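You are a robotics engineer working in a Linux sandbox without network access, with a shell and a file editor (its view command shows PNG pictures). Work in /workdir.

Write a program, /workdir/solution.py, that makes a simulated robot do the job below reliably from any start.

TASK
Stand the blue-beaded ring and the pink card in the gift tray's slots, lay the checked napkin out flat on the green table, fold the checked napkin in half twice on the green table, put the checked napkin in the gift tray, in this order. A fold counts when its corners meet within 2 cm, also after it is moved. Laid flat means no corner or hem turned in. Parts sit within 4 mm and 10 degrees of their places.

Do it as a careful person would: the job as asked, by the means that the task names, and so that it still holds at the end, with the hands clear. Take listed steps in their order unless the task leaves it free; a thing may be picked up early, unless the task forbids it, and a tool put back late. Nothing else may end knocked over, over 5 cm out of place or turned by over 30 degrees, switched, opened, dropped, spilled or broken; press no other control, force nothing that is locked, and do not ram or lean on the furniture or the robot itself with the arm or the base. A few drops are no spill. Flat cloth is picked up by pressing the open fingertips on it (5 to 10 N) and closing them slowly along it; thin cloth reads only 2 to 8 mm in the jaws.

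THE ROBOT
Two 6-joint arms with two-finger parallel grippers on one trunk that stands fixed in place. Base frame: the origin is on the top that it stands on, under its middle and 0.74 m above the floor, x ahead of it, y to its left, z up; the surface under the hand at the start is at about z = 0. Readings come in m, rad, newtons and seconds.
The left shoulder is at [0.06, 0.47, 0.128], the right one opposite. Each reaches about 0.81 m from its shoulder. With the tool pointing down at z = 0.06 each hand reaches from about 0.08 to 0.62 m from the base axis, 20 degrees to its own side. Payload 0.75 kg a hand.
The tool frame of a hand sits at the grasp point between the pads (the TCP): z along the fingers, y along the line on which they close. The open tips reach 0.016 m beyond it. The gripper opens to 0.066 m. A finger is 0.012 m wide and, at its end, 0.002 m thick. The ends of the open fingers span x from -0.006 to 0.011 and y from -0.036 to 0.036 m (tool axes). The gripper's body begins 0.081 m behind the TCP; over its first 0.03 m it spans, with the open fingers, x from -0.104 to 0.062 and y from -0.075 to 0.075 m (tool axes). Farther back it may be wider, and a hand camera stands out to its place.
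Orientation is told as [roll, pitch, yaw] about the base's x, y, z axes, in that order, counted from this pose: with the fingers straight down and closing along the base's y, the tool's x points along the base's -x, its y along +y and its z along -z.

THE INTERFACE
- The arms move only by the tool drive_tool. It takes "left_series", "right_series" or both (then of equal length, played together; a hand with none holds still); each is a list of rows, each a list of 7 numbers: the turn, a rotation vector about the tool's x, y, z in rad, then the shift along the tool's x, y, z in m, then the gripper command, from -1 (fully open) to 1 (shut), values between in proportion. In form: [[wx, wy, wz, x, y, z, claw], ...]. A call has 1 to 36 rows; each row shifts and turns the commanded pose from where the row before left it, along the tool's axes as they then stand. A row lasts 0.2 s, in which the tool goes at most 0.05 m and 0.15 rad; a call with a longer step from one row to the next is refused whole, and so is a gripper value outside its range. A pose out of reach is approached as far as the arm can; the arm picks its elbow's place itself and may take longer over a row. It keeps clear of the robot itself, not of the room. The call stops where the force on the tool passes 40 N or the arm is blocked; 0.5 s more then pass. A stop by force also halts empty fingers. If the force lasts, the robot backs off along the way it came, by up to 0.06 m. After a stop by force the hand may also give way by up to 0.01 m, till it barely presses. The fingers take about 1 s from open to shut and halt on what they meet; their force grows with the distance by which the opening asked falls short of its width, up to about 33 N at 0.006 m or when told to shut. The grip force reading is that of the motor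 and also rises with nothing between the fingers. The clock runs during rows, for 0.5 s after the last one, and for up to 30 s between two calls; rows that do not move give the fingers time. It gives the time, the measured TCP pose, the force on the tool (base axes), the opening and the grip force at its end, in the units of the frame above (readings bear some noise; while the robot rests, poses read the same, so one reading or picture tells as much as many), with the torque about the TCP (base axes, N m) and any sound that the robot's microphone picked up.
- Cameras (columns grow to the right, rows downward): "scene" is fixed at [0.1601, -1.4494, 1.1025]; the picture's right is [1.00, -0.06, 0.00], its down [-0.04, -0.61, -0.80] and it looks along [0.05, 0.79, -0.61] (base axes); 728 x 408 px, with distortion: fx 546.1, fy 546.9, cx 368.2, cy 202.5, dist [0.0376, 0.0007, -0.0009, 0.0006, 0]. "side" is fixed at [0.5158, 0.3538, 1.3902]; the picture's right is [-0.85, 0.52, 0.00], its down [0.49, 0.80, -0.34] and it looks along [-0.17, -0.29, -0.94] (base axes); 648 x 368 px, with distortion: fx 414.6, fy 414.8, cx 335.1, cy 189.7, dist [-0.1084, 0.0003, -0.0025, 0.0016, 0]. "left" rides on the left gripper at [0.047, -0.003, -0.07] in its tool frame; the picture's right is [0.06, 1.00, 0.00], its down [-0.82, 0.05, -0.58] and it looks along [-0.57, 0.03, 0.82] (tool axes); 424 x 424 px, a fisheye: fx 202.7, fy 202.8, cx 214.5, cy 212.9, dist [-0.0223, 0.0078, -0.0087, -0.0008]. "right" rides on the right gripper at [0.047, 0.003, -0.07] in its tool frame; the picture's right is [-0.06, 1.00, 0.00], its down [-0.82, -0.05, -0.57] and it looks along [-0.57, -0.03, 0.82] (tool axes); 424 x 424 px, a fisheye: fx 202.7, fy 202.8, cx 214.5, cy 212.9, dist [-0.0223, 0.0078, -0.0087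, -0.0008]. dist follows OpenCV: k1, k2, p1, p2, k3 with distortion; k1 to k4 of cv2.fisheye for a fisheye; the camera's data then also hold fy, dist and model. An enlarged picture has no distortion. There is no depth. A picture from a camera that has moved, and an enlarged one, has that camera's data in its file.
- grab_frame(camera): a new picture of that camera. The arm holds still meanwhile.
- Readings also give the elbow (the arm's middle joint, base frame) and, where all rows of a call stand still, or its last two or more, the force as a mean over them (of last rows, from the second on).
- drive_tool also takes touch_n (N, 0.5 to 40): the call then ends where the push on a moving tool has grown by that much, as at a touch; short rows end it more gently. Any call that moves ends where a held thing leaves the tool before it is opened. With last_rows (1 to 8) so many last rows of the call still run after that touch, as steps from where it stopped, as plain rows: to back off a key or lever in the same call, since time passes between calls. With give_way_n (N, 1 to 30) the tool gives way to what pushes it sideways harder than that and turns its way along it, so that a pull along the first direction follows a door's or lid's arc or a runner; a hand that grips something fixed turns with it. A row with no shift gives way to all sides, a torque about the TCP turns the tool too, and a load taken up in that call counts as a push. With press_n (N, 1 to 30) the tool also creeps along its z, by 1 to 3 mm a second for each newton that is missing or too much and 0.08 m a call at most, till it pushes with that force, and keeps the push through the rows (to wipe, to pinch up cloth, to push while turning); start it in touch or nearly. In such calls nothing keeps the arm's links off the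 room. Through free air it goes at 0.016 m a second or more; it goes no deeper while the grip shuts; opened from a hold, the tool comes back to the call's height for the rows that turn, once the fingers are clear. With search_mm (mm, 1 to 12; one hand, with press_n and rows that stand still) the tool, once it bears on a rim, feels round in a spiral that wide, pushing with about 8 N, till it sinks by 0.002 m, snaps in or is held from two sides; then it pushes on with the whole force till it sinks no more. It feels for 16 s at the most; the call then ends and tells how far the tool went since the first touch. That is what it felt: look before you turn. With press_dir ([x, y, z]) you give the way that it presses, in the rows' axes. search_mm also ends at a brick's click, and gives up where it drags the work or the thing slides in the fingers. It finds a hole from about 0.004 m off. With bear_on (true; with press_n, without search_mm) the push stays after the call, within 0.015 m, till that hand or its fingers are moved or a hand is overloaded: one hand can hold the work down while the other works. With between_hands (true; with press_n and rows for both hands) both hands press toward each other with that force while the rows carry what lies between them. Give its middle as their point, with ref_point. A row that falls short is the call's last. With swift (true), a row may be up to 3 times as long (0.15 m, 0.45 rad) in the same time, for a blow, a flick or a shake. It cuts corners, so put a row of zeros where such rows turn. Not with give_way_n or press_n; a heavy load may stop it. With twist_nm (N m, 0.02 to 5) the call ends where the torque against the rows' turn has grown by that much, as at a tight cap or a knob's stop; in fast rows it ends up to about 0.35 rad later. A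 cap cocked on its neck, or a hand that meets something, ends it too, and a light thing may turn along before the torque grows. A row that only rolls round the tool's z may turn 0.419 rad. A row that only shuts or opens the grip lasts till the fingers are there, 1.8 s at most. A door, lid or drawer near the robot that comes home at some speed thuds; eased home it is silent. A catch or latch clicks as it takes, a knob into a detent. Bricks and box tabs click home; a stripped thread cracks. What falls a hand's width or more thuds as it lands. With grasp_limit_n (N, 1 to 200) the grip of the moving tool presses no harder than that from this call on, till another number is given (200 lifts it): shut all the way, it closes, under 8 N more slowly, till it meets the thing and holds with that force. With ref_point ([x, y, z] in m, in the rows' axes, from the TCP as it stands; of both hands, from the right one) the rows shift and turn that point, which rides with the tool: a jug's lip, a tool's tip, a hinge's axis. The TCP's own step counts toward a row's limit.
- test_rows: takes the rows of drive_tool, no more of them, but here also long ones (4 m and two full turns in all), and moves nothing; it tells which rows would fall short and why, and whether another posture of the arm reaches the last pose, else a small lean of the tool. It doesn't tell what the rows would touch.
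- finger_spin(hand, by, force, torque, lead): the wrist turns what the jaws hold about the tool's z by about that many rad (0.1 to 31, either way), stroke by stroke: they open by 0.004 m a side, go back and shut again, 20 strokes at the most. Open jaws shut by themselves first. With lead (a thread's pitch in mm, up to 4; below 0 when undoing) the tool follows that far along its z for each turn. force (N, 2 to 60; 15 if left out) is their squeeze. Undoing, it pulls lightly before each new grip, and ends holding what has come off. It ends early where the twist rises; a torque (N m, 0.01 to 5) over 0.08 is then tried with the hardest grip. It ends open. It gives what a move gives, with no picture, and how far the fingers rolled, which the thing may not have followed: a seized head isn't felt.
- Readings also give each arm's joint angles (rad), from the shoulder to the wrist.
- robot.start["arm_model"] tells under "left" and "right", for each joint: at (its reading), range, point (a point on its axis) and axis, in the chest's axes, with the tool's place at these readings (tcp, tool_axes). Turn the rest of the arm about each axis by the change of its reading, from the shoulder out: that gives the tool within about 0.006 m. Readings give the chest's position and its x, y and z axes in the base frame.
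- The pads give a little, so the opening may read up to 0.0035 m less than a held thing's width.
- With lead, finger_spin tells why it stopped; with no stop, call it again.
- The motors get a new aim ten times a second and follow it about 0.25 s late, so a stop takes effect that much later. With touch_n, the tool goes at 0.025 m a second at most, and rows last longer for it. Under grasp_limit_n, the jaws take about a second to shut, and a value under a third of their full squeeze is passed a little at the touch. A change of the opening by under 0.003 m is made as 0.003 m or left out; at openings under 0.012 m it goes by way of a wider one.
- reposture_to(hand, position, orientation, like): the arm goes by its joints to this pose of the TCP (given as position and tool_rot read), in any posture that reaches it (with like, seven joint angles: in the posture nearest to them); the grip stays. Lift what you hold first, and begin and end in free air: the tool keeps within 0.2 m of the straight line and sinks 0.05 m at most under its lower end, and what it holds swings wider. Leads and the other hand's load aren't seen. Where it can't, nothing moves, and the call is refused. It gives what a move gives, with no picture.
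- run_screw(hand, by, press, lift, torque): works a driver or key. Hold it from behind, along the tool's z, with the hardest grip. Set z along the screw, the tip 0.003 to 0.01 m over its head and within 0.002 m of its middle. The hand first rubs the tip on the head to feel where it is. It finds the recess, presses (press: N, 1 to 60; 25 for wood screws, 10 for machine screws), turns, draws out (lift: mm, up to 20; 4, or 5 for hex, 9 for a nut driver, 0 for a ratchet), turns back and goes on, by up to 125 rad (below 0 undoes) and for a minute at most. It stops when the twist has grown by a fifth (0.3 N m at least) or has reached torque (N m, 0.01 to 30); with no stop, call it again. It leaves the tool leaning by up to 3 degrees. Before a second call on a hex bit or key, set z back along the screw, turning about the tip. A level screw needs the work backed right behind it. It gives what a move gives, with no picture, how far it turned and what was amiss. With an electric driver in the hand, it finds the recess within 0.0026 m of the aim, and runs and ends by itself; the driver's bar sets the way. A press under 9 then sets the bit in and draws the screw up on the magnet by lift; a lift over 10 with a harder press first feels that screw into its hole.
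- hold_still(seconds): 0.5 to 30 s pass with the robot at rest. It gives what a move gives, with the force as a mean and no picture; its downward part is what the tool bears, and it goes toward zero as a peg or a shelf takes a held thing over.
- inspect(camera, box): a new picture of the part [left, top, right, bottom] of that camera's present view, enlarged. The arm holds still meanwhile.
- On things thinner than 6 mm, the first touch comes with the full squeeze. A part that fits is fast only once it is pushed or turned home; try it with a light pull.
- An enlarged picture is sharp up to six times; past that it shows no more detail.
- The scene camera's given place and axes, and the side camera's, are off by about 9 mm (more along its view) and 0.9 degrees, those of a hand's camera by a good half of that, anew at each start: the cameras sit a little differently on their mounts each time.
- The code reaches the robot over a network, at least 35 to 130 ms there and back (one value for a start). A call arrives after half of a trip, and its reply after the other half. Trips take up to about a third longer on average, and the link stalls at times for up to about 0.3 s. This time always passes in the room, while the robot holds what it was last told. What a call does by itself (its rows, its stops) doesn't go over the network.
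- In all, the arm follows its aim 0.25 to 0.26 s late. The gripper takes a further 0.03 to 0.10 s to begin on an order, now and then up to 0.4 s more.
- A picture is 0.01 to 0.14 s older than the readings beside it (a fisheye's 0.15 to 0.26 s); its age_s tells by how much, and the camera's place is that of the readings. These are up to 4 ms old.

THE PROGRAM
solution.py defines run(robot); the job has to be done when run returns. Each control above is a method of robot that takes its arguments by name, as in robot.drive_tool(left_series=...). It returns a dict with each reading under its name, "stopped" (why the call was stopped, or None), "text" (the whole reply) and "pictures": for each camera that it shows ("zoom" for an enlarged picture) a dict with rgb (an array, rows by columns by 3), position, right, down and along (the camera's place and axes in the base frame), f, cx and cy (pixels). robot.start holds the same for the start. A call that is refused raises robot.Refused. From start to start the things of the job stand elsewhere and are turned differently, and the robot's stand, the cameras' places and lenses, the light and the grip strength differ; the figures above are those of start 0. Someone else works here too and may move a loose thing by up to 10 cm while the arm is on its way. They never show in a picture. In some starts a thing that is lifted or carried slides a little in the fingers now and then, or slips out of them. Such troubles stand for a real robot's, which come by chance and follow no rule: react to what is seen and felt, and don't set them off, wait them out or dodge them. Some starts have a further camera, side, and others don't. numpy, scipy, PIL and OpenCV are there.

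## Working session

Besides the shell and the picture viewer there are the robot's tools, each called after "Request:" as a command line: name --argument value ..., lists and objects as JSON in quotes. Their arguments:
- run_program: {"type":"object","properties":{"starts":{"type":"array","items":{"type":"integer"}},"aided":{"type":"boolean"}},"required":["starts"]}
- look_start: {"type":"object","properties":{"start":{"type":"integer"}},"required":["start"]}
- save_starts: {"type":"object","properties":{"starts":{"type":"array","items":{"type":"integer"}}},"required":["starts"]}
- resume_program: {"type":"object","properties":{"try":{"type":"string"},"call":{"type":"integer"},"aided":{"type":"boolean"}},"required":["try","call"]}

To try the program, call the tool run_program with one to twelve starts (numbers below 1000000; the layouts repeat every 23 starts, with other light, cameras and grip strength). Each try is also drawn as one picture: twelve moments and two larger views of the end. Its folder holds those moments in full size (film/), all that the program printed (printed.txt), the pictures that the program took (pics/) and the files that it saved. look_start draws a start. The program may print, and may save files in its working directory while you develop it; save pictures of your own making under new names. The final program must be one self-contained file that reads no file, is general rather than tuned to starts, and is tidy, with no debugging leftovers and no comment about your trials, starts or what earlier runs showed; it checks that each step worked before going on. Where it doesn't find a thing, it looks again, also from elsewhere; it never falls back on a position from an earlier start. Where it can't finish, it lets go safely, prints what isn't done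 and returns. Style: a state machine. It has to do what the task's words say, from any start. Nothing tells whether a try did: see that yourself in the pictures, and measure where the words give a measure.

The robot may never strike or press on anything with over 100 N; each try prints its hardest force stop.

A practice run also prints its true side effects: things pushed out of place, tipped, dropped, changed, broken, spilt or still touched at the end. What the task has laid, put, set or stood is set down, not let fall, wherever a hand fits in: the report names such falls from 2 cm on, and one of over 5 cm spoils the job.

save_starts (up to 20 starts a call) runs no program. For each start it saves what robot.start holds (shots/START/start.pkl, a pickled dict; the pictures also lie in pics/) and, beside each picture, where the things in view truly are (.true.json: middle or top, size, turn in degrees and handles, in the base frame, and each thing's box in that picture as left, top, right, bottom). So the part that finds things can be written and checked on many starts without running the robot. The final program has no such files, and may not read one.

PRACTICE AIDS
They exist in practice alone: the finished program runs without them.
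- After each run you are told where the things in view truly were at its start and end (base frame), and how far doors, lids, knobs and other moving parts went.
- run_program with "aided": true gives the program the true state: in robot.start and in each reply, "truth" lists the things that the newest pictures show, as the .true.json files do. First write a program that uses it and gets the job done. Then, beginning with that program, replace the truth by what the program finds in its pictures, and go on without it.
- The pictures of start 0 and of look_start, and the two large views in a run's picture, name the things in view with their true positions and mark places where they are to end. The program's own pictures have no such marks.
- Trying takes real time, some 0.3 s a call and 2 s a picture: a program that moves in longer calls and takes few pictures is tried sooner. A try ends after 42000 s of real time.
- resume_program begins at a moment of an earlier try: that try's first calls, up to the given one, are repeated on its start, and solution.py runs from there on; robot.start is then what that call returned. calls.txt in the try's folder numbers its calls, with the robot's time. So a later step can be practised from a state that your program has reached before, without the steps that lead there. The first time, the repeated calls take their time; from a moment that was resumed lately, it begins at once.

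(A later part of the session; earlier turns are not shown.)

```bash
cd /workdir && cat src/a_head.py src/b_arm.py src/e_body.py
```

```text
"""Pack the gift tray: ring and card into their slots, napkin spread, folded twice and laid in.

Lengths are in metres and angles in radians, all in the base frame unless a name says otherwise.
A hand's pose has the tool's axes and lies between the fingertips.
"""
import itertools
import re
from collections import Counter, namedtuple

import cv2
import numpy as np
from scipy import ndimage
from scipy.optimize import least_squares
from scipy.spatial.transform import Rotation

X, Y, Z = np.eye(3)
OPEN = 0.066                                # widest opening of the jaws
TIP = np.array([0.0035, 0.0, 0.016])        # middle of the fingertips, in the tool frame
DOWN = np.diag([-1.0, 1.0, -1.0])           # tool axes with the fingers straight down


HOOK = [lambda *a, **k: None]  # dev
LOG = lambda *a, **k: HOOK[0](*a, **k)  # dev


class Trouble(Exception):
    """A step did not work out."""


class Unseen(Trouble):
    """A thing is not in the pictures."""


class NoWay(Trouble):
    """A move was not made, for lack of reach or room."""


class Stopped(Trouble):
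    """The robot ended a move early."""


class Lost(Stopped):
    """What a hand held has left it."""


# ---------------------------------------------------------------------------- geometry

Pose = namedtuple("Pose", "p R")


def norm(v):
    return np.linalg.norm(v, axis=-1)


def unit(v):
    v = np.asarray(v, float)
    return v / np.maximum(norm(v), 1e-12)[..., None]


def rot(w):
    return cv2.Rodrigues(np.asarray(w, float))[0]


def rotvec(R):
    return Rotation.from_matrix(R).as_rotvec()


def nearest_rotation(M):
    u, _, v = np.linalg.svd(M)
    return u @ v


def wrap(angle, period=2 * np.pi):
    return (angle + period / 2) % period - period / 2


def heading(angle):
    return np.array([np.cos(angle), np.sin(angle), 0.0])


def bearing(v):
    return np.arctan2(v[1], v[0])


def at_height(p, z):
    return np.array([p[0], p[1], z], float)


def attitude(yaw, lean=0.0, toward=None):
    """Tool axes turned by yaw about the vertical, the fingers leaning toward a bearing."""
    toward = yaw if toward is None else toward
    return rot(lean * heading(toward - np.pi / 2)) @ rot(yaw * Z) @ DOWN


def yaw_of(R):
    """The yaw that attitude() takes to give these axes."""
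    M = R @ DOWN
    return np.arctan2(M[1, 0] - M[0, 1], M[0, 0] + M[1, 1])


def compose(a, b):
    """Pose b, told in a's axes, in the frame that a is told in."""
    return Pose(a.p + a.R @ b.p, a.R @ b.R)


def inverse(a):
    return Pose(-a.R.T @ a.p, a.R.T)


def shifted(pose, by):
    return Pose(pose.p + by, pose.R)


def backed(pose, by):
    """A hand's pose, drawn back along its fingers."""
    return shifted(pose, -by * pose.R[:, 2])


def blend(a, b, t):
    return Pose(a.p + (b.p - a.p) * t, rot(rotvec(b.R @ a.R.T) * t) @ a.R)


def outside(beyond):
    """Distance from a solid, given how far a point lies beyond its faces."""
    return norm(np.maximum(beyond, 0)) + np.minimum(beyond.max(-1), 0)


def drum_distance(centre, size, points):
    """Distance from an upright drum of some radius and height."""
    return outside(np.stack([norm((points - centre)[..., :2]), points[..., 2]], -1) - size)


def rectangle(centre, yaw, size, z):
    """Corners, counter-clockwise, of a level rectangle whose first side runs along yaw."""
    signs = np.array([[-1, -1], [1, -1], [1, 1], [-1, 1]]) * np.asarray(size) / 2
    return at_height(centre, z) + signs @ [heading(yaw), heading(yaw + np.pi / 2)]
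from a_head import *

# ---------------------------------------------------------------------------- arms


class Arm:
    """One arm: its kinematics, the errors of its readings, and what it was last told."""

    JOINTS = [0, 1, 3, 4, 5, 6]
    # Spread of the errors: joint zeros, place and tilt of the base, place and turn of the camera.
    SPREAD = np.array([0.03] * 6 + [0.003] * 3 + [0.003] * 2 + [0.006] * 3 + [0.007] * 3)
    STIFFNESS = np.array([200.0, 400.0, 190.0, 50.0, 50.0, 20.0])       # of the joints, N m per rad
    # Balls that enclose the gripper's body and camera: x, y, z from the fingertips, and radius.
    HAND = np.array([[0.045, 0.0, -0.09, 0.025], [-0.09, 0.0, -0.112, 0.022], [-0.045, 0.0, -0.125, 0.035],
                     [0.0, 0.055, -0.12, 0.03], [0.0, -0.055, -0.12, 0.03], [0.0, 0.0, -0.14, 0.045]])
    FINGER = np.array([[-0.005, 0.016, -0.068, 0.026], [-0.003, 0.011, -0.04, 0.018], [-0.001, 0.005, -0.015, 0.011]])
    SOLID = 16                                                          # so many balls come before the fingers'
    NO_BALLS = np.zeros((0, 4))
    # The robot keeps these balls of the hand out of a drum of this radius and height round the arm's base.
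    ENVELOPE = np.array([[x, side * y, z, radius] for side in (1, -1) for x, y, z, radius in (
        (-0.006, 0.034, -0.054, 0.023), (-0.067, 0.028, -0.117, 0.022), (0.029, 0.038, -0.102, 0.024))])
    DRUM = np.array([0.117, 0.083])

    def __init__(self, start, name):
        self.name = name
        self.side = 1 if name == "left" else -1
        model = start["arm_model"][name]
        chest, axes = np.array(start["chest position"]), np.array(start["chest axes"])
        self.zero = np.array(model["at"])[self.JOINTS]
        self.limits = np.array(model["range"])[self.JOINTS]
        self.points = np.array(model["point"])[self.JOINTS] @ axes + chest
        self.axes = unit(np.array(model["axis"])[self.JOINTS] @ axes)
        R = nearest_rotation((np.array(model["tool_axes"]) @ axes).T)
        self.tool = Pose(np.array(model["tcp"]) @ axes + chest + R @ TIP, R)
        self.shoulder = self.points[1]
        self.errors = np.zeros(len(self.SPREAD))
        self.read(start)
        self.mount = compose(inverse(self.reading), camera_pose(start["pictures"][name]))
        self.bias, self.push = np.zeros(6), np.zeros(3)
        self.berth = 0.008                  # that the hand gives the drum
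        self.cargo = None                   # the rigid thing in the hand
        self.width = OPEN if self.gap > OPEN - 0.003 else self.gap
        self.take_reading_as_command()

    def read(self, reply):
        R = Rotation.from_euler("xyz", reply[self.name + "_tool_rot"]).as_matrix() @ DOWN
        self.reading = Pose(reply[self.name + "_position"] + R @ TIP, R)
        self.q = self.joints_of(self.reading, np.array(reply[self.name + "_joint angles"])[self.JOINTS])
        self.gap = reply[self.name + "_grip_width"]
        self.force = np.array(reply.get(self.name + "_mean force", reply[self.name + "_force"]))

    def take_reading_as_command(self):
        self.command, self.goal, self.way = self.reading, self.q, np.zeros(6)

    def chain(self, q):
        """Tool pose, and a point and the direction of each joint's axis, at these joint angles."""
        R, t = np.eye(3), np.zeros(3)
        points, axes = np.empty((6, 3)), np.empty((6, 3))
        for j in range(6):
            points[j], axes[j] = R @ self.points[j] + t, R @ self.axes[j]
            R = R @ rot(self.axes[j] * (q[j] - self.zero[j]))
            t = points[j] - R @ self.points[j]
        return Pose(R @ self.tool.p + t, R @ self.tool.R), points, axes

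    def invert(self, pose, seed):
        """Joint angles next to the seed that come nearest to a pose, and by how much they miss it."""
        q = np.array(seed, float)
        for _ in range(25):
            (p, R), points, axes = self.chain(q)
            miss = np.r_[pose.p - p, 0.2 * rotvec(pose.R @ R.T)]
            if norm(miss) < 1e-6:
                break
            J = np.r_[np.cross(axes, p - points).T, 0.2 * axes.T]
            step = np.linalg.solve(J.T @ J + 1e-6 * np.eye(6), J.T @ miss)
            q += step * min(1.0, 0.5 / np.abs(step).max())
        return q, norm(miss)

    def joints_of(self, reading, seed):
        q, miss = self.invert(reading, seed)
        return q if miss < 1e-4 and np.abs(q - seed).max() < 0.005 else np.array(seed)

    def pose_at(self, q, errors=None):
        """Where the tool truly is when the joints read q."""
        e = self.errors if errors is None else errors
        p, R = self.chain(q + e[:6])[0]
        tilt = rot([e[9], e[10], 0.0])
        return Pose(self.shoulder + tilt @ (p - self.shoulder) + e[6:9], tilt @ R)

    def mount_with(self, errors):
        return Pose(self.mount.p + errors[11:14], rot(errors[14:17]) @ self.mount.R)

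    def camera_at(self, q, errors=None):
        e = self.errors if errors is None else errors
        return compose(self.pose_at(q, e), self.mount_with(e))

    @property
    def parked(self):
        """Joint angles at which the arm is out of the other one's way."""
        return self.solve(self.upright(np.array([0.34, 0.44 * self.side, 0.24]), -0.5 * self.side))

    @property
    def load(self):
        """Balls round the cargo."""
        return self.cargo.balls if self.cargo else self.NO_BALLS

    @property
    def pose(self):
        return self.pose_at(self.q)

    @property
    def aim(self):
        return self.pose_at(self.goal)

    def balls(self, q):
        """Centres and radii of balls that enclose the arm, its fingers and its load."""
        (p, R), points, axes = self.chain(q + self.errors[:6])
        shoulder, elbow, wrist = points[[1, 2, 4]]
        knee = elbow + 0.06 * np.sign(self.axes[1] @ np.cross(self.tool.p - self.shoulder, Z)) * unit(
            np.cross(axes[1], elbow - shoulder))
        finger = self.FINGER + [0, self.width / 2, 0, 0]
        hand = np.r_[self.HAND, finger, finger * [1, -1, 1, 1], self.load]
        centres = np.r_[np.linspace(shoulder, knee, 5)[1:], np.linspace(elbow, wrist, 6), p + hand[:, :3] @ R.T]
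        return centres, np.r_[[0.045] * 10, hand[:, 3]]

    def posture_for(self, pose):
        """A first guess of the joint angles: elbow up, forearm unrolled, wrist bent down."""
        out = pose.p - 0.216 * pose.R[:, 2] - self.shoulder
        sense = self.axes[0, 2]
        q = np.array([sense * bearing(out), 0.0, 1.5, 0.0, 1.5, 0.0])
        R = self.chain(q)[0].R
        swing = np.cross(R[:, 2], pose.R[:, 2])
        R = rot(unit(swing) * np.arctan2(norm(swing), R[:, 2] @ pose.R[:, 2])) @ R
        q[5] = np.sign(self.axes[5] @ self.tool.R[:, 2]) * rotvec(R.T @ pose.R)[2]
        return q

    def solve(self, pose, seed=None):
        """The joint readings at which the tool truly has this pose, or None if it can't."""
        e = self.errors
        untilt = rot([-e[9], -e[10], 0.0])
        ideal = Pose(self.shoulder + untilt @ (pose.p - self.shoulder - e[6:9]), untilt @ pose.R)
        q, miss = self.invert(ideal, self.posture_for(ideal) if seed is None else seed + e[:6])
        q -= e[:6]
        if seed is None:
            q[5] = wrap(q[5])
        return q if miss < 1e-4 and self.margin(q) > 0 else None

    def upright(self, tip, yaw, least=0.0):
        """The pose at a point that leans outward no more than the arm needs to reach it."""
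        upper, fore, hand = norm(np.diff([self.shoulder, self.points[2], self.points[4], self.tool.p], axis=0))
        out, leans = tip - self.shoulder, np.arange(least, 1.75, 0.02)
        far, high = norm(out[:2]) - hand * np.sin(leans), out[2] + hand * np.cos(leans)
        span = np.hypot(far, high)
        dip = np.arccos(np.clip((span ** 2 + fore ** 2 - upper ** 2) / (2 * span * fore), -1, 1))
        bend = np.pi / 2 - leans + np.arctan2(high, far) - dip
        strain = np.maximum(span - upper - fore + 0.036, 0) * 30 + np.maximum(bend - self.limits[4, 1] + 0.2, 0)
        return Pose(np.asarray(tip, float), attitude(yaw, leans[np.argmin(strain + 0.3 * leans)], bearing(out)))

    def margin(self, q):
        """How far a posture is from the joints' ends, a straight elbow, a straight wrist and the arm's base."""
        ends = min((q - self.limits[:, 0]).min(), (self.limits[:, 1] - q).min()) - 0.05
        p, R = self.chain(q)[0]
        base = drum_distance(self.shoulder, self.DRUM, p + self.ENVELOPE[:, :3] @ R.T) - self.ENVELOPE[:, 3]
        return min(ends, q[2] - 0.4, q[4] - 0.2, 20 * (base.min() - self.berth))

    def lead(self, q):
        """By how much the joints' command has to lead them against sag and friction, and to push."""
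        (p, _), points, axes = self.chain(q)
        reach = norm((points[4] - self.shoulder)[:2])
        sag = np.array([0.0, -0.05 * reach, -0.0045, 0.0, -0.0015, 0.0])
        friction = np.array([0.0033, 0.009 + 0.018 * reach, 0.006, 0.0025, 0.003, 0.005])
        return self.bias + sag + self.way * friction + np.cross(axes, p - points) @ self.push / self.STIFFNESS

    def learn(self):
        """At rest in free air: take up a part of what the joints that moved fell short of their goal."""
        short = 0.6 * np.clip(self.goal - self.q, -0.02, 0.02) * (np.abs(self.way) == 1)
        self.bias, self.goal = self.bias + short, self.goal - short

    def order(self, q, width):
        """The pose to command next, so that the joints go to q, and the gripper's value for this width."""
        self.way = np.clip(self.way + (q - self.goal) / 0.001, -1, 1)
        self.goal, self.width = q, width
        self.command = self.chain(q + self.lead(q))[0]
        return self.command, np.clip(1 - 2 * width / OPEN, -1, 1)


def drive_row(old, new, claw):
    shift, turn = compose(inverse(old), new)
    return [float(v) for v in np.r_[rotvec(turn), shift + TIP - turn @ TIP, claw]]


def rows_between(a, b, step, turn):
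    """How many rows it takes from one pose to another."""
    return int(max(1, np.ceil(norm(b.p - a.p) / step), np.ceil(norm(rotvec(b.R @ a.R.T)) / turn)))


def camera_pose(data):
    axes = np.array([data["right"], data["down"], data["along"]], float)
    return Pose(np.array(data["position"], float), nearest_rotation(axes.T))
from d_calib import *

# ---------------------------------------------------------------------------- motion

ROW_SHIFT, ROW_TURN, ROWS = 0.038, 0.125, 36    # longest row that is planned, and rows in a call
CEILING = 0.075                                 # hands that travel keep above this
ARM_BASE = np.array([0.1, 0.08])                # radius and height of the room that an arm's base takes
NEAR_MISS = re.compile(r"\(row (\d+):[^)]*short by 0\.0(0[0-3]\d*)? m and 0\.0([0-6]\d*)? rad")     # a row that is passed over

Box = namedtuple("Box", "centre yaw size top")
Choice = namedtuple("Choice", "cost pose q")


def box_distance(box, points):
    local = (points - at_height(box.centre, 0)) @ rot(box.yaw * Z)
    return outside(np.abs(local) - [box.size[0] / 2, box.size[1] / 2, box.top])


class Room:
    """What the arms have to keep clear of. Walls may rise from the table's far and left edges."""

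    def __init__(self, shoulders):
        self.shoulders = shoulders
        self.table = np.array([0.0, 0.72, 0.57, 0.07, 0.6])
        self.frames, self.homes = {}, {}    # of the loose things: where they are, and where they were first grasped
        self.boxes = {"mast": Box(-0.02 * X, 0.0, (0.09, 0.045), 1.0),
                      "mast's foot": Box(np.zeros(3), 0.0, (0.1, 0.1), 0.1)}

    def distance(self, points, skip=()):
        """How far points are from the walls and the things on the table."""
        gaps = [self.table[1 + k] - 0.005 - points @ heading(self.table[0] + k * np.pi / 2) for k in (0, 1)]
        gaps += [drum_distance(shoulder, ARM_BASE, points) for shoulder in self.shoulders]
        return np.min(gaps + [box_distance(box, points) for name, box in self.boxes.items() if name not in skip], axis=0)

    def on_table(self, points):
        """How far points are inside the table's edges."""
        return np.min([self.table[1 + k] - points @ heading(self.table[0] + k * np.pi / 2) for k in range(4)], axis=0)

    def gaps(self, balls, skip=()):
        """Least gap of an arm's balls to the room, and to the table, which its fingers may touch."""
        centres, radii = balls
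        return (self.distance(centres, skip) - radii).min(), (centres[:, 2] - radii)[:Arm.SOLID].min()

    def clearance(self, balls, skip=()):
        return min(self.gaps(balls, skip))


def gap_between(balls, others):
    return (norm(balls[0][:, None] - others[0]) - balls[1][:, None] - others[1]).min()


class Body:
    """Moves both arms by poses that the hands truly are to have, and takes pictures."""

    def __init__(self, robot):
        self.robot = robot
        self.left, self.right = self.arms = [Arm(robot.start, name) for name in ("left", "right")]
        self.room = Room([arm.shoulder for arm in self.arms])
        self.greens = {}

    def other(self, arm):
        return self.right if arm is self.left else self.left

    def note(self, reply):
        for arm in self.arms:
            arm.read(reply)
        return reply

    def synchronise(self, arm):
        """Make the arm's commanded pose known, by sending it to where it is."""
        p, R = arm.reading
        turn = Rotation.from_matrix(R @ DOWN).as_euler("xyz")
        arm.take_reading_as_command()
        self.note(self.robot.reposture_to(hand=arm.name, position=(p - R @ TIP).tolist(),
                                          orientation=turn.tolist(), like=np.insert(arm.q, 2, 0.0).tolist()))

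    def gaps(self, postures, skip=()):
        """Gap between the arms at these joint angles, and of each to the room, the table and the ceiling."""
        balls = {arm: arm.balls(postures.get(arm, arm.goal)) for arm in self.arms}
        return np.array([[1.0 if "arms" in skip else gap_between(*balls.values()) - 0.01, *self.room.gaps(balls[arm], skip),
                          (balls[arm][0][:, 2] - balls[arm][1]).min() - CEILING] for arm in postures])

    def clearance(self, postures, skip=()):
        return self.gaps(postures, skip)[:, :3].min()

    def ranked(self, arm, poses, costs=None, skip=()):
        """Those poses that the arm has reach and room for, with their cost and joint angles, easiest first."""
        choices = []
        for pose, cost in zip(poses, np.zeros(len(poses)) if costs is None else costs):
            q = arm.solve(pose)
            room = -1 if q is None else self.room.clearance(arm.balls(q), skip=skip)
            if room > 0.003:
                cost += (np.exp(-room / 0.015) + np.exp(-arm.margin(q) / 0.15) + 0.5 * (1 + pose.R[2, 2])
                         + 0.05 * norm(q - arm.goal) + 0.03 * q[5] ** 2)
                choices.append(Choice(cost, pose, q))
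        return sorted(choices, key=lambda choice: choice.cost)

    def play(self, tracks, free=True, **options):
        """Run tracks, each a list of joint angles and openings; a short one waits at its end."""
        series, marks, length = {arm: [] for arm in tracks}, [], max(len(track) for track in tracks.values())
        for i in range(length):
            steps = {arm: (arm.command, *arm.order(*track[min(i, len(track) - 1)])) for arm, track in tracks.items()}
            parts = max(rows_between(old, new, 0.047, 0.145) for old, new, _ in steps.values())
            marks += [i] * parts
            for arm, (old, new, claw) in steps.items():
                poses = [blend(old, new, k / parts) for k in range(parts + 1)]
                series[arm] += [drive_row(a, b, claw) for a, b in zip(poses, poses[1:])]
        for first in range(0, len(marks), ROWS):
            reply = self.note(self.robot.drive_tool(
                **{arm.name + "_series": rows[first:first + ROWS] for arm, rows in series.items()}, **options))
            if reply["stopped"] or "approached as far as" in reply["text"]:
                for arm in tracks:
                    arm.berth += 0.005 * ("the robot's body" in reply["text"])
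                    self.synchronise(arm)
                near_miss = not reply["stopped"] and NEAR_MISS.search(reply["text"])
                if near_miss:
                    done = marks[first + int(near_miss[1]) - 1] + 1
                    rest = {arm: track[done:] or track[-1:] for arm, track in tracks.items()}
                    return self.play(rest, free, **options) if done < length else None
                for arm in tracks:
                    arm.push = np.zeros(3)
                why = reply["stopped"] or "a row fell short"
                raise Lost(why) if "left the tool" in why else Stopped(why)
        for arm in tracks if free else ():
            arm.learn()

    def plan(self, paths, starts, step=ROW_SHIFT, skip=()):
        """Joint angles, row by row, that take the hands in straight lines through equally long lists of poses."""
        corners = {arm: [arm.pose_at(starts[arm])] + list(path) for arm, path in paths.items()}
        least = min(0.0, self.clearance(starts, skip=skip) - 0.002)
        rows = [starts]
        for k in range(min(map(len, paths.values()))):
            count = max(rows_between(*corner[k:k + 2], step, ROW_TURN) for corner in corners.values())
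            for t in np.arange(1, count + 1) / count:
                poses = {arm: blend(*corner[k:k + 2], t) for arm, corner in corners.items()}
                rows.append({arm: arm.solve(pose, rows[-1][arm]) for arm, pose in poses.items()})
                if any(q is None for q in rows[-1].values()) or self.clearance(rows[-1], skip=skip) < least:
                    raise NoWay(f"no way through {[pose.p.round(2).tolist() for pose in poses.values()]}")
        return {arm: [row[arm] for row in rows[1:]] for arm in paths}

    def run(self, plans, widths=None, rest=0, **options):
        self.play({arm: [(q, (widths or {}).get(arm, arm.width)) for q in plan + plan[-1:] * rest]
                   for arm, plan in plans.items()}, **options)

    def follow(self, paths, step=ROW_SHIFT, skip=(), **options):
        self.run(self.plan(paths, {arm: arm.goal for arm in paths}, step, skip), **options)

    def move(self, poses, **options):
        self.follow({arm: [pose] for arm, pose in poses.items()}, **options)

    def swing(self, stops):
        """Joint angles, row by row, that pass through these postures with each joint at an even pace."""
        rows = []
        for a, b in zip(stops, stops[1:]):
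            ways = [[arm.pose_at(q) for q in np.linspace(a[arm], b[arm], 7)] for arm in a]
            pace = max(max(norm(v.p - u.p) / ROW_SHIFT, norm(rotvec(v.R @ u.R.T)) / ROW_TURN)
                       for way in ways for u, v in zip(way, way[1:]))
            count = max(1, int(np.ceil(6 * pace)))
            rows += [{arm: a[arm] + (b[arm] - a[arm]) * (i + 1) / count for arm in a} for i in range(count)]
        return rows

    def detours(self, starts, ends):
        """Lists of postures to pass through, the simplest first."""
        def raised(postures, by, apart):
            found = {arm: arm.solve(arm.upright(pose.p + by * Z + apart * arm.side * Y, yaw_of(pose.R)), q)
                     for arm, q in postures.items() for pose in [arm.pose_at(q)]}
            return {arm: postures[arm] if q is None else q for arm, q in found.items()}

        yield []
        lifts = [(raised(starts, *way), raised(ends, *way)) for way in ((0.06, 0), (0.06, 0.1), (0.15, 0))]
        for first, last in lifts:
            yield from ([first], [last], [first, last])
            for arm in starts if len(starts) > 1 else ():
                yield [first, {**first, arm: last[arm]}, last]
        aside = {arm: np.r_[arm.parked[:5], (starts[arm][5] + ends[arm][5]) / 2] for arm in starts}
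        for (first, _), (_, last) in itertools.product(lifts[1:], repeat=2):
            for arm in starts:
                yield [first, {**first, arm: aside[arm]}, {**last, arm: aside[arm]}, last]
            yield [first, aside, last]
        rng = np.random.default_rng(0)
        for _ in range(60):
            via = {arm: (first[arm] + last[arm]) / 2 + rng.normal(0, 0.35, 6) * [1, 1, 1, 0.5, 1, 1] for arm in starts}
            if all(arm.margin(q) > 0 for arm, q in via.items()):
                yield from ([via], [first, via, last])

    def travel(self, postures, widths=None, rest=1, skip=()):
        """Take the arms to these joint angles by a way that is well clear of everything."""
        starts = {arm: arm.goal for arm in postures}
        at_start, at_end = (self.gaps(stop, skip) - 0.003 for stop in (starts, postures))
        for vias in self.detours(starts, postures):
            rows = self.swing([starts, *vias, postures])
            if all((self.gaps(row, skip) > np.minimum(at_start + 0.003 * i, at_end + 0.003 * (len(rows) - 1 - i))
                    .clip(None, [0.012, 0.015, 0.02, 0.02])).all() for i, row in enumerate(rows)):
                return self.run({arm: [row[arm] for row in rows] for arm in postures}, widths, rest)
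        raise NoWay("no free way for the arms")

    def alone(self, arm, q):
        """Postures for this arm at q, with the other one out of the way."""
        return {arm: q, self.other(arm): self.other(arm).parked}

    def settle(self, poses, tolerance=0.001, tries=3, skip=()):
        """Move in free air, and correct till the fingertips are within a tolerance."""
        for _ in range(tries):
            poses = {arm: pose for arm, pose in poses.items() if norm(arm.pose.p - pose.p) > tolerance}
            if poses:
                self.move(poses, rest=1, skip=skip)

    def bear_down(self, arms, force):
        """From just above, lower the fingertips till they sink no more, and press with this force."""
        for arm in arms:
            arm.push = -force * Z
        for _ in range(10):
            heights = {arm: arm.pose.p[2] for arm in arms}
            self.play({arm: [(arm.goal, arm.width)] * 2 for arm in arms}, free=False)
            arms = [arm for arm in arms if heights[arm] - arm.pose.p[2] > 0.0008]
            if not arms:
                return
            for arm in arms:
                sunk = shifted(arm.chain(arm.goal)[0], (arm.pose.p[2] - heights[arm]) * Z)
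                arm.goal = arm.invert(sunk, arm.goal)[0]
        raise Trouble("the fingertips found nothing to bear on")

    def grip(self, widths, pace=None, **options):
        """Set the openings; with a pace, by about so much in each row."""
        count = 1 if pace is None else max(1, int(max(abs(w - arm.width) for arm, w in widths.items()) / pace))
        self.play({arm: [(arm.goal + 0.0003 * ((count - 1 - i) % 2), arm.width + (w - arm.width) * (i + 1) / count)
                         for i in range(count)] for arm, w in widths.items()}, free=False, **options)

    def look(self, arm):
        data = self.robot.grab_frame(camera=arm.name)["pictures"][arm.name]
        return Picture(arm, data, self.greens.get(arm))

    def zoom(self, arm, point, radius):
        """An enlarged picture of a ball around a point."""
        view = View(self.robot.start["pictures"][arm.name], arm.camera_at(arm.q))
        half = view.focal[0] * min(np.arctan2(radius, norm(point - view.p)), 0.64)
        box = np.clip(view.project(point) + [[-half], [half]], 0, 2 * view.centre.min())
        data = self.robot.inspect(camera=arm.name, box=[int(v) for v in box.ravel()])["pictures"]["zoom"]
        return Picture(arm, data, self.greens.get(arm))


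# Tips' x, y (toward the arm's own side) and z, the tool's yaw (inward) and lean, and the lean's bearing.
SURVEY = {"left": [(0.38, 0.33, 0.24, 0.3, 0.0, 0.3), (0.33, 0.34, 0.18, -0.9, 0.0, 0.0),
                   (0.36, 0.25, 0.16, 0.9, -0.3, 0.9), (0.30, 0.22, 0.20, 2.3, -0.1, 0.9),
                   (0.24, 0.12, 0.17, 2.6, 0.2, 2.0), (0.33, 0.00, 0.20, 1.5, 0.35, 1.2),
                   (0.42, -0.08, 0.15, 1.3, 0.75, 1.0), (0.27, -0.12, 0.16, 1.0, 0.7, 1.2)],
          "right": [(0.36, 0.16, 0.22, 0.9, 0.3, 0.9), (0.27, 0.14, 0.17, 2.4, 0.0, 0.9),
                    (0.26, 0.36, 0.24, 0.0, -0.2, 0.5), (0.38, 0.30, 0.14, -0.7, 0.0, 0.0),
                    (0.31, 0.32, 0.17, 0.9, -0.35, 0.6), (0.45, 0.36, 0.19, 0.1, -0.1, 0.3),
                    (0.33, 0.42, 0.20, -1.4, 0.2, -0.8), (0.42, 0.42, 0.13, 2.0, 0.3, 1.5)]}


def survey(body, higher):
    """Pictures of the table from a round of postures, raised by so much."""
    pictures = []
    for stop in zip(*(SURVEY[arm.name] for arm in body.arms)):
        postures = {}
        for arm, (x, y, z, yaw, lean, toward) in zip(body.arms, stop):
            postures[arm] = arm.solve(Pose(np.array([x, arm.side * y, z + higher]),
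                                           attitude(-arm.side * yaw, lean, -arm.side * toward)))
        body.travel(postures, widths=dict.fromkeys(body.arms, OPEN))
        pictures += [body.look(arm) for arm in body.arms]
    return pictures
```

```bash
cd /workdir && cat src/f_map.py dev/lab.py dev/job.py dev/exp.py dev/build.py
```

```text
from f_things import *

# ---------------------------------------------------------------------------- the napkin, seen from above

SIDE = 0.34                 # of the napkin
BITE = 0.046                # the jaws' opening for a pinch

Corner = namedtuple("Corner", "index p outward angle true")
Grip = namedtuple("Grip", "p across")       # where to pinch, and the bearing along which the jaws close
# Corners, lengths of the sides, how far the outline strays from the sides, and how far it stays from each corner.
Quad = namedtuple("Quad", "corners sides strays cuts")
Hem = namedtuple("Hem", "merit grips inward length lengthwise")         # lengthwise grips close along the hem


def checks(image, mask):
    """For each cell a number whose angle is four times that of the checks, and whose size is up to one."""
    def blur(values, width, order=0):
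        return ndimage.gaussian_filter(values.astype(np.float32), width, order)

    image = (image - blur(image * mask, 5) / np.maximum(blur(mask, 5), 1e-3)) * mask
    saddle = blur(image, 2, (0, 2)) - blur(image, 2, (2, 0)) + 2j * blur(image, 2, (1, 1))
    return mask * saddle ** 2 / np.maximum(blur(np.abs(saddle) ** 2, 4), 1e-4)


def fit_line(points):
    """A point on the line through these points, and its direction from the first toward the last."""
    direction = np.linalg.svd(points - points.mean(0), full_matrices=False)[2][0]
    return points.mean(0), direction * np.sign(direction @ (points[-1] - points[0]))


def crossing(first, second):
    (a, u), (b, v) = first, second
    return a + u * np.cross(b - a, v)[2] / np.cross(u, v)[2]


class TopView:
    """The napkin as several pictures show it, laid onto a grid at the height of a level."""

    CELL = 0.002

    def __init__(self, pictures, room, level=0.002, centre=(0.37, 0.02), size=(0.8, 1.25)):
        self.origin = at_height(np.asarray(centre[:2]) - np.asarray(size) / 2, level)
        points = self.points(np.moveaxis(np.indices((np.array(size) / self.CELL).astype(int))[::-1], 0, -1))
        total, cloth, weave = (np.zeros(points.shape[:2], kind) for kind in (float, float, complex))
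        bed = box_distance(room.boxes["bed"], points) < 0.005
        self.rgb = np.zeros(points.shape)  # dev
        for picture in pictures:
            view = picture.view()
            pixels = view.project(points)
            blue, red = sample(picture.blue, pixels), sample(picture.red, pixels)
            free = in_sight(picture, points) & (sample(picture.light, pixels) > 0.25)
            weight = np.minimum(ndimage.distance_transform_edt(free) / 10, 1) ** 2
            weight *= (view.p[2] / norm(points - view.p)) ** 4 / norm(points - view.p) ** 2
            share = np.clip((red + 0.5 * blue) / 0.195, 0, 1) * (blue > red)
            share[bed] = ndimage.binary_closing(blue - red > 0.25, np.ones((9, 9)))[bed]
            total += weight
            cloth += weight * share
            weave += weight * checks(blue - red, ndimage.binary_erosion(free & (share > 0.5)))
            self.rgb += weight[..., None] * np.stack([sample(picture.rgb[..., k], pixels) for k in range(3)], -1)  # dev
        seen = total > 0.02
        total = np.maximum(total, 1e-9)
        self.rgb /= total[..., None]  # dev
        self.share, self.weave = cloth / total, weave / total
        self.bare = ndimage.binary_dilation(seen & (self.share < 0.5), iterations=3) * 1.0
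        cloth = ndimage.binary_opening(seen & (room.distance(points, ["bed"]) > 0) & (self.share >= 0.5))
        found = blobs(ndimage.binary_fill_holes(cloth), 500)
        if not found:
            raise Unseen("the napkin is not in view")
        self.mask = max(found, key=lambda blob: np.abs(self.weave[blob]).sum())
        self.depth = (ndimage.distance_transform_edt(self.mask) - 0.5) * self.CELL
        self.cloth = self.points(pixels_of(self.mask))
        self.area, self.middle = len(self.cloth) * self.CELL ** 2, self.cloth.mean(0)
        self.outline = self.trace()

    def points(self, cells):
        return self.origin + self.CELL * np.concatenate([cells[..., ::-1], 0 * cells[..., :1]], -1)

    def cells(self, points):
        return (np.asarray(points) - self.origin)[..., 1::-1] / self.CELL

    def trace(self):
        """Points round the napkin, a cell apart and counter-clockwise."""
        fine = cv2.resize(ndimage.gaussian_filter(self.mask.astype(np.float32), 0.7), None, fx=3, fy=3) > 0.5
        contour = max(cv2.findContours(fine.astype(np.uint8), cv2.RETR_EXTERNAL, cv2.CHAIN_APPROX_NONE)[0], key=len)
        points = ndimage.gaussian_filter1d(self.points((contour[:, 0] - 1) / 3), 2, axis=0, mode="wrap")
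        along = np.r_[0, np.cumsum(norm(np.diff(points, axis=0)))]
        return np.array([np.interp(np.arange(0, along[-1], self.CELL), along, c) for c in points.T]).T

    def at(self, index):
        return self.outline[np.asarray(index) % len(self.outline)]

    def grain(self, point, radius=0.018):
        """Bearing of the checks round a point, up to quarter turns, and how plain it is."""
        weave = self.weave[self.mask][norm(self.cloth - point) < radius]
        return -np.angle(weave.sum()) / 4, abs(weave.sum()) / max(np.abs(weave).sum(), 1e-9)

    def corners(self, span=13):
        """The outline's convex corners; true ones are square, with both sides along the checks."""
        index = np.arange(len(self.outline))
        back, on = (unit(self.at(index + k * span) - self.at(index + k * 2)) for k in (-1, 1))
        turn = np.arctan2(np.cross(-back, on)[:, 2], (-back * on).sum(1))
        corners = []
        for i in np.flatnonzero((turn > 0.5) & (turn == ndimage.maximum_filter1d(turn, span, mode="wrap"))):
            sides = [fit_line(self.at(i + k * np.arange(3, span + 1))) for k in (-1, 1)]
            p, inward = crossing(*sides), unit(sides[0][1] + sides[1][1])
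            p = p if norm(p - self.at(i)) < 0.008 else self.at(i)
            angle = np.arccos(np.clip(sides[0][1] @ sides[1][1], -1, 1))
            grain, plain = self.grain(p + 0.025 * inward)
            askew = abs(wrap(bearing(inward) + np.pi / 4 - grain, np.pi / 2))
            square = np.exp(-((angle - 1.52) / 0.35) ** 2 - (askew / 0.3) ** 2) * min(1, 0.4 + plain)
            pointed = 0.6 * np.clip((1.3 - angle) / 0.3, 0, 1)
            if sample(self.bare, self.cells(self.at(i + np.arange(-span, span + 1)))).min() > 0.5:
                corners.append(Corner(i, p, -inward, angle, max(square, pointed)))
        return corners

    def has_room(self, grip):
        """Whether both open fingertips would stand on the cloth."""
        tips = [grip.p + a * (BITE / 2 + 0.003) * heading(grip.across) + b * 0.006 * heading(grip.across + np.pi / 2)
                for a in (1, -1) for b in (1, -1)]
        return sample(self.depth, self.cells(tips)).min() > 0.003

    def grip_at(self, indices, lengthwise):
        """The first grip across or along the outline, at one of these places, that has room."""
        sense = np.sign(indices[-1] - indices[0])
        for i in indices:
            along = fit_line(self.at(i + sense * np.arange(-4, 13)))[1]
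            inward = sense * np.cross(Z, along)
            grip = Grip(self.at(i) + 0.013 * inward, bearing(along)) if lengthwise else Grip(
                self.at(i) + (BITE / 2 + 0.009) * inward, bearing(inward))
            if self.has_room(grip):
                return grip
        return None

    def straight_run(self, corner, sense, corners):
        """The places of the outline from a corner on, for as long as it runs about straight."""
        run = corner.index + sense * np.arange(int(1.06 * SIDE / self.CELL))
        for end in range(20, len(run)):
            points = self.at(run[:end]) - corner.p
            if np.abs(np.cross(unit(points[-1]), points)[:, 2]).max() > 0.008 + 0.04 * norm(points[-1]):
                break
        last = [(k, other) for other in corners for k in range(max(20, end - 20), min(end + 5, len(run)))
                if (run[k] - other.index) % len(self.outline) == 0]
        return (run[:last[0][0] + 1], last[0][1].true) if last else (run[:end - 8], 0.0)

    def hems(self):
        """Straight stretches of the outline to spread the napkin by, the likeliest whole hems first."""
        corners, hems = self.corners(), []
        for corner, sense in itertools.product(corners, (1, -1)):
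            run, true = self.straight_run(corner, sense, corners)
            a, b = self.at(run[[0, -1]])
            length = norm(b - a)
            if length < 0.12:
                continue
            inward = sense * np.cross(Z, unit(b - a))
            grains = [self.grain(p + 0.014 * inward, 0.015)[0] for p in self.at(run[6:-6:8])]
            along = np.mean(np.abs(wrap(np.array(grains) - bearing(b - a), np.pi / 2)) < 0.3)
            merit = length / SIDE * (0.4 + along) + 0.5 * (corner.true + true) - 0.1 * inward[0]
            for lengthwise, least, reach in ((False, 0.1, 0.016), (True, 0.16, 0.034)):
                grips = [self.grip_at(ends[4:len(run) // 2], lengthwise) for ends in (run, run[::-1])]
                if None not in grips and norm(grips[0].p - grips[1].p) > least:
                    short = sum(max(abs((grip.p - end) @ unit(b - a)) - reach, 0) for grip, end in zip(grips, (a, b)))
                    hems.append(Hem(merit - 6 * short + 3 * lengthwise * (length - 0.24), grips, inward, length, lengthwise))
        return sorted(hems, key=lambda hem: -hem.merit)

    def quad(self):
        """Straight sides fitted to the outline."""
        corners = np.c_[cv2.boxPoints(cv2.minAreaRect(self.outline[:, :2].astype(np.float32))), [self.origin[2]] * 4]
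        for _ in range(3):
            along = unit(np.roll(corners, -1, 0) - corners)
            off = np.abs(np.cross(along, self.outline[:, None] - corners)[..., 2])
            apart = norm(self.outline[:, None] - corners)
            inner = apart.min(1) > 0.012 + 1.4 * apart.min(0).clip(0, 0.03)[apart.argmin(1)]
            points = [self.outline[inner & (off.argmin(1) == k)] for k in range(4)]
            if min(map(len, points)) < 10:
                return Quad(corners, np.zeros(4), 1.0, np.ones(4))
            sides = [fit_line(side) for side in points]
            corners = np.array([crossing(sides[k - 1], sides[k]) for k in range(4)])
        return Quad(corners, norm(np.roll(corners, -1, 0) - corners), off.min(1)[inner].max(),
                    norm(self.outline[:, None] - corners).min(0))

    def across(self, facing):
        """The middles of the side that about faces a way, and of the side opposite."""
        corners = self.quad().corners
        middles = (corners + np.roll(corners, -1, 0)) / 2
        k = np.argmax(unit(middles - corners.mean(0)) @ facing)
        return middles[k], middles[k - 2]
"""dev: single cloth experiments from resumed moments"""
from exp import *
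def old(robot,path):
    d,b,q=resume(robot,path)
    for a in b.arms: a.cargo=None; a.berth=0.008
    b.room.shoulders=[a.shoulder for a in b.arms]; b.room.frames={}; b.room.homes={}
    b.room.boxes['bed']=b.room.boxes.pop('gift tray')
    return d,b,q
def corners(d,cam='scene'):
    r=d.inspect(camera=cam,box=[200,60,520,340]) if cam=='scene' else d.inspect(camera=cam,box=[150,150,270,270])
    return np.array(d.truth['checked napkin']['own_corners'])
def mm(p): return str((np.asarray(p)*1e3).round().astype(int))
def lens(d,pairs):
    C=corners(d); return ' '.join('%.0f(z%.0f)'%(1e3*norm((C[i]-C[j])[:2]),1e3*max(C[i,2],C[j,2])) for i,j in pairs)
def down(b,poses,bite,force):
    b.travel({a:a.solve(hovering(a,poses[a],0.05)) if a in poses else a.parked for a in b.arms},widths=dict.fromkeys(poses,bite))
    b.move({a:shifted(p,0.01*Z) for a,p in poses.items()},step=0.025,rest=1,skip=['bed'])
    b.move(poses,step=0.008,rest=1,free=False,skip=['bed']); b.bear_down(list(poses),force)
def rise(b,arms,by,step=0.004):
    for a in arms: a.push=np.zeros(3)
    b.move({a:shifted(a.aim,by*Z) for a in arms},step=step,free=False,skip=['bed'])
def two_layers(d,b,arm,x,y,across,bite,force,pairs,pace=0.006,shut=0.0,restore=True):
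    pose=pinch_choices(b,arm,Grip(np.array([x,y,0]),across),[0])[0].pose
    s='x%.3f y%.3f bite %.3f F %d shut %.4f: '%(x,y,bite,force,shut)+lens(d,pairs)
    down(b,{arm:pose},bite,force); s+=' at '+mm(arm.pose.p)+' f%.0f'%arm.force[2]
    b.grip({arm:shut},pace=pace); s+=' | shut %.4f '%arm.gap+lens(d,pairs)
    rise(b,[arm],0.018); s+=' | %.4f'%arm.gap; rise(b,[arm],0.045,0.02); s+=' up %.4f '%arm.gap+lens(d,pairs)
    print(s)
    if restore:
        b.move({arm:shifted(pose,0.002*Z)},step=0.015,rest=1,free=False); b.bear_down([arm],5); b.grip({arm:OPEN},pace=0.01); rise(b,[arm],0.04,0.02)
def shot(d,tag,pic): keep(d,tag,pic)
def runno():
    import re; return int(re.search(r'runs/(\d+)_',os.getcwd()).group(1))
def close_look(d,b,arm,c,out,tag,r=0.05):
    eye=b.ranked(arm,[Pose(at_height(c+0.0*out,0.05),attitude(y,l)) for y in np.arange(-3,3,0.4) for l in(0,0.3,0.6)])[0]
    b.travel(b.alone(arm,eye.q),widths={arm:OPEN}); keep(d,tag,b.zoom(arm,c-0.02*out,r))
def slide(b,arm,by,step=0.008): b.move({arm:shifted(arm.aim,by)},step=step,free=False,skip=['bed'])
_old=old
def old(robot,path):
    d,b,q=_old(robot,path)
    if type(robot).__name__=='Fake': robot.body=b; sys.stdout=sys.__stdout__
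    return d,b,q
def runno():
    import re; return int(os.environ.get('RUN') or re.search(r'runs/(\d+)_',os.getcwd()).group(1))
def lean_of(pose): return np.arctan2(pose.R[:,2]@heading(yaw_of(pose.R)),-pose.R[2,2])
def shove(b,grips,goal,turn,force=4):
    mid=np.mean([g.p for g in grips.values()],0); best=[]
    for _,ch in compatible(b,{a:pinch_choices(b,a,g,[0])[:10] for a,g in grips.items()})[:12]:
        ends={a:level_choices(b,a,at_height(goal+rot(turn*Z)@(grips[a].p-mid),TOUCH),[yaw_of(c.pose.R)+turn],[0.0]) for a,c in ch.items()}
        for _,e in compatible(b,ends)[:2]:
            paths={a:[Pose(at_height(mid+t*(goal-mid)+rot(t*turn*Z)@(grips[a].p-mid),TOUCH),attitude(yaw_of(c.pose.R)+t*turn,lean_of(c.pose)*(1-t)+t*lean_of(e[a].pose))) for t in np.linspace(0,1,7)[1:]] for a,c in ch.items()}
            try: b.plan(paths,{a:c.q for a,c in ch.items()})
            except NoWay: continue
            down(b,{a:c.pose for a,c in ch.items()},0.048,force)
            dz={a:a.aim.p[2]-TOUCH for a in ch}
            b.follow({a:[shifted(p,dz[a]*Z) for p in P] for a,P in paths.items()},step=0.012,free=False); return
    raise NoWay('shove')
def old_job(robot,path,folds,facing):
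    d,b,q=old(robot,path); job=Job.__new__(Job); job.__dict__.update(body=b,room=b.room,left=b.left,right=b.right,visits=Counter(),done=3,unsure=set(),napkin=BENCH,top=None,folds=folds,facing=facing,used=[],ears=0)
    job.note_tray(np.array([0.33,-0.33,0.0])); hook(d,job)
    if type(robot).__name__=='Fake': fake_tops(job)
    return d,b,job
class FakeTop(TopView):
    def __init__(s,c,yaw,size): s.c=rectangle(c,yaw,size,0.002); s.middle=s.c.mean(0); s.outline=s.c; s.area=np.prod(size)
    def quad(s): return Quad(s.c,norm(np.roll(s.c,-1,0)-s.c),0.002,np.zeros(4))
def fake_tops(job):
    HOOK[0]=lambda tag,*a: print(tag,*[x for x in a if isinstance(x,(str,Exception))]) if tag in('state','trouble') else print(tag,*a) if tag=='page' else None
    def see(b,near):
        if job.visits['stow_napkin']: return FakeTop(job.room.boxes['bed'].centre,0,(0.17,0.17))
        return FakeTop(near,bearing(job.facing),(0.17 if job.folds else 0.34,0.34 if job.folds<2 else 0.17))
    i_job.see_napkin=see; i_job.find_tray=lambda b,t:t
def at_view(robot,path,folds,facing,first):
    """go on from an overview; first is any checkpoint of that start"""
    d=begin(robot); _,d.start,T,*_=pickle.load(open(first,'rb')); d.truth={**T,**d.truth}; d.n=int(os.path.basename(path)[:3])
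    b,pics,C=load_view(path); b.robot=d; d.body=b
    if type(robot).__name__=='Fake': robot.body=b; sys.stdout=sys.__stdout__
    job=Job.__new__(Job); job.__dict__.update(body=b,room=b.room,left=b.left,right=b.right,visits=Counter(),done=3,unsure=set(),napkin=BENCH,top=TopView(pics,b.room),folds=folds,facing=facing,used=[],ears=0)
    job.note_tray(np.array([0.33,-0.33,0.0])); hook(d,job)
    if type(robot).__name__=='Fake': fake_tops(job)
    return d,b,job
def fold_test(robot,path,variants,first):
    v=variants[runno()-first]; V.update(v)
    d,job,st=go_on(robot,path); b=job.body; print('variant',v)
    if type(robot).__name__=='Fake': robot.body=b; sys.stdout=sys.__stdout__; fake_tops(job)
    i_job.STATES['second_fold']=State(job.visits['second_fold'],'inspect_napkin'); job.visits['second_fold']-=1; Job.finish=lambda s:None
    for k in('flatten','place_napkin','stow_napkin'): i_job.STATES[k]=State(0,None)
    job.run('second_fold'); print('at',d.n)
"""dev wrapper: the job with logging against the truth"""
from aided import *
import i_job
from i_job import *
NAMES={'cornered ring':'blue-beaded ring','ring':'blue-beaded ring','fallen ring':'blue-beaded ring','card':'pink card','stand':'card stand','block':'ring block','full stand':'card stand'}
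def tr(d,n):
    t=d.truth.get(NAMES[n]); return '%s %s y%.0f t%.0f'%(n,(np.array(t['centre'])*1e3).round().astype(int),t['yaw'],t['tilt']) if t else ''
def ntr(d):
    t=d.truth.get('checked napkin')
    if not t or 'own_corners' not in t: return None,''
    C=np.array(t['own_corners']); D=norm(C[:,None]-C)*1e3
    s='open %.2f top %.0f'%(t['lies_open'],t['top_z']*1e3)
    if D.max()<60: s+=' worst %.0f '%D.max()+' '.join(str((c*1e3).round().astype(int)) for c in C[np.argsort(-C[:,2])])
    elif np.sort(D,1)[:,1].max()<50: s+=' pairs %.0f %.0f '%(np.sort(D,1)[:,1].min(),np.sort(D,1)[:,1].max())+' '.join(str((c*1e3).round().astype(int)) for c in C[np.lexsort((-C[:,2],C[:,1]>C[:,1].mean()))])
    return C,s
def hook(d,job,verbose=1):
    b=job.body; cur=['ring']; store=[]; os.makedirs('v',exist_ok=True); last={}
    def dump(name,obj):
        b.robot=None; pickle.dump(obj,open(name,'wb')); b.robot=d
    def peek():
        if d.truth: d.inspect(camera='right',box=[150,150,270,270])
    import g_cloth
    if not hasattr(g_cloth,'ov0'): g_cloth.ov0=g_cloth.overview
    def ov(body,c):
        last['pics']=g_cloth.ov0(body,c); return last['pics']
    g_cloth.overview=ov
    def log(tag,*a):
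        if tag=='state':
            print(f'{d.n} t{d.t:.0f} == {a[0]}')
            if a[0]!='inspect_napkin': dump(f'c{d.n:03d}.pkl',(d.n,d.start,d.truth,job,a[0]))
        elif tag=='trouble':
            import traceback; print('   at','<'.join(f'{f.name}:{f.lineno}' for f in traceback.extract_tb(a[0].__traceback__)[:0:-1]))
        elif tag=='fit':
            p,name,f,q,f0=a; cv2.imwrite(f'v/{d.n:03d}_{name.replace(" ","")}_{p.arm.name}.png',fitpic(p)[...,::-1])
            if name in NAMES: cur[0]=name
            dump(f'v/{d.n:03d}_fit.pkl',(b,name,p.arm.name,p.data,p.q,p.width,f0,f,dict(d.truth)))
            print(f' {d.n} fit {p.arm.name[0]} {name} {told(f,f0)} q{q:.2f}', '|',tr(d,cur[0]))
        elif tag=='gripped': print(f' {d.n} gripped {a[0].gap} lean {np.degrees(np.arccos(min(1,-a[0].pose.R[2,2]))):.0f}')
        elif tag in('at','down'): print(f' {d.n} {tag}',told(a[1]))
        elif tag=='slot': peek(); print(f' {d.n} {a[1]}',told(a[2]),a[0].force.round(),'|',tr(d,cur[0]))
        elif tag=='any ring': print(f' {d.n} any ring',told(a[0]),round(a[1],2),'|',tr(d,'ring'))
        elif tag=='napkin':
            tv=a[0]; C,s=ntr(d); q,_,dev,cuts=tv.quad(); last['tv']=tv; last['C']=C; last['f']=f'v/{d.n:03d}_top.png'
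            print(f' {d.n} NAP area {tv.area:.4f} dev {dev*1e3:.0f} sides',(norm(np.roll(q,-1,0)-q)*1e3).round().astype(int),'folds',a[1],'|',s,'cuts',(cuts*1e3).round().astype(int))
            cv2.imwrite(last['f'],draw(tv,C)); dump(f'v/{d.n:03d}_top.pkl',(b,[(p.arm.name,p.data,p.q,p.width) for p in last['pics']],C))
        elif tag in('hem','trail'):
            pts=[g.p for g in a[0].grips] if tag=='hem' else [p.p for p in a[0].values()]
            print(f' {d.n} {tag}','%.2f%s'%(a[0].merit,'L' if a[0].lengthwise else '') if tag=='hem' else [x.name for x in a[0]],*[(p[:2]*1e3).round().astype(int) for p in pts])
            cv2.imwrite(last['f'],draw(last['tv'],last['C'],pts))
        elif tag=='press': last['press']=[((x.pose.p-P.p)*1e3).round(1).tolist() for x,P in a[0].items()]
        elif tag=='shut': last['shut']=[x.gap for x in a[0]]
        elif tag=='lifted': print(f' {d.n} pinch',last['press'],last.get('shut'),[x.gap for x in a[0]])
        elif tag in('cloth','slid'):
            if d.truth:
                if tag=='cloth' and a[0] in('ridge',): keep(d,a[0],b.zoom(b.left,at_height(b.right.pose.p+0.05*Y,0.01),0.045))
                else: film(d,a[0] if a else tag,('scene',),at_height(np.mean([x.pose.p for x in b.arms if x.pose.p[2]<0.15],0),0.02),0.16)
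                C=ntr(d)[0]; print(f' {d.n}',tag,*a,*['%s %.4f'%((x.pose.p*1e3).round().astype(int),x.gap) for x in b.arms if x.pose.p[2]<0.15],'|',*[(c*1e3).round().astype(int) for c in C])
        elif tag=='taut': print(f' {d.n} span {a[0]:.3f} -> {a[1]:.3f}',[x.gap for x in b.arms])
        elif tag=='laid':
            if job.folds>0: peek(); print(f' {d.n} laid',ntr(d)[1])
        elif tag=='flip':
            if a[0]: print(f' {d.n} FLIP')
        elif tag in('calibrated','tray','page'): print(' ',tag,*a)
    HOOK[0]=log
def report(d): print('END',int(d.t),'calls',d.n,*[tr(d,n) for n in('ring','card','stand','block')],ntr(d)[1])
def whole(robot):
    d=begin(robot); job=Job(d); d.body=job.body; hook(d,job); job.run(); report(d)
def go_on(robot,path,state=None):
    d=begin(robot); d.n,d.start,T,job,st=pickle.load(open(path,'rb')); d.truth={**T,**d.truth}; d.body=job.body; job.body.robot=d
    hook(d,job); return d,job,state or st
"""dev: capped runs with the truth deciding what is flat or folded"""
from job import *
import g_cloth, f_map
TCAP=[760]
def true_folds(d):
    t=d.truth['checked napkin']; C=np.array(t['own_corners']); D=np.sort(norm(C[:,None]-C),1)
    if D.max()<0.0205: return 2
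    if D[:,1].max()<0.02 and D[:,2].min()>0.3: return 1
    if D[:,1].min()>0.329 and t['lies_open']>=0.96: return 0
    return None
def sides(d):
    t=d.truth['checked napkin']; C=np.array(t['own_corners']); c=C.mean(0); o=np.argsort(np.arctan2(*(C-c)[:,1::-1].T))
    return ' '.join('%d:%s'%(i,(C[i]*1e3).round().astype(int)) for i in o)
def gated(d,job,cap,gate=True,films=True):
    own=g_cloth.folds_of; log0=HOOK[0]
    def log(tag,*a):
        if tag=='napkin':
            log0(tag,a[0],(own(a[0].quad()),true_folds(d)))
            if d.truth['checked napkin']['lies_open']>0.8: print('     ',sides(d))
            return
        if tag=='state' and d.t>TCAP[0]: i_job.STATES.update({k:State(0,None) for k in('flatten','ring','card')})
        if tag=='centre': print(f' {d.n} centre',*[np.round(x,4) if not isinstance(x,Arm) else '' for x in a]); return
        if tag=='taut':
            log0(tag,*a)
            if films: film(d,'taut',('scene',),[0.42,0,0.2],0.27); print('     hang',sides(d))
            return
        if tag=='laid':
            if films: film(d,'laid',('scene',),[0.38,0,0.03],0.24); print(f' {d.n} laid',ntr(d)[1],sides(d))
            return
        log0(tag,*a)
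    HOOK[0]=log
    if gate: i_job.folds_of=lambda quad: true_folds(d)
    i_job.STATES['inspect_napkin']=State(job.visits['inspect_napkin']+cap,'inspect_napkin')
    i_job.STATES['flatten']=State(job.visits['flatten']+cap-1,'inspect_napkin')
def batch(variants,cap):
    def go(robot):
        v=variants[startno()]; V.update(v); d=begin(robot); print('variant',v)
        job=Job(d); d.body=job.body; hook(d,job); gated(d,job,cap,gate=False)
        finish=job.finish; job.finish=lambda:None; job.__dict__.pop('finish'); Job.finish,fin=(lambda s:None),Job.finish
        job.run()
        if job.visits['inspect_napkin']==0:
            print('RIGID FAILED',job.done); job.recover(Trouble('x'),False); job.room.boxes.pop('napkin',None); job.run('inspect_napkin')
        fin(job); report(d)
    return guarded(go)
"""concatenate src into a single file"""
import re,sys
order='a_head b_arm c_picture d_calib e_body f_things f_map g_cloth h_parts i_job'.split()
out=[]
for name in order:
    lines=open(f'/workdir/src/{name}.py').read().split('\n'); skip=None; kept=[]
    for l in lines:
        ind=len(l)-len(l.lstrip())
        if skip is not None:
            if l.strip()=='' or ind>skip: continue
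            skip=None
        if re.match(r'from [a-z]_\w+ import \*',l) or l.strip().startswith('LOG('): continue
        if l.rstrip().endswith('# dev'):
            if l.strip().startswith('def '): skip=ind
            continue
        kept.append(l.rstrip())
    out.append('\n'.join(kept).strip('\n'))
text='\n\n\n'.join(out)+'\n'
text=re.sub(r'\n{4,}','\n\n\n',text)
assert 'LOG' not in text and '# dev' not in text
compile(text,'solution.py','exec')
open(sys.argv[1] if len(sys.argv)>1 else '/workdir/solution.py','w').write(text)
print(len(text.split('\n')),'lines')
```

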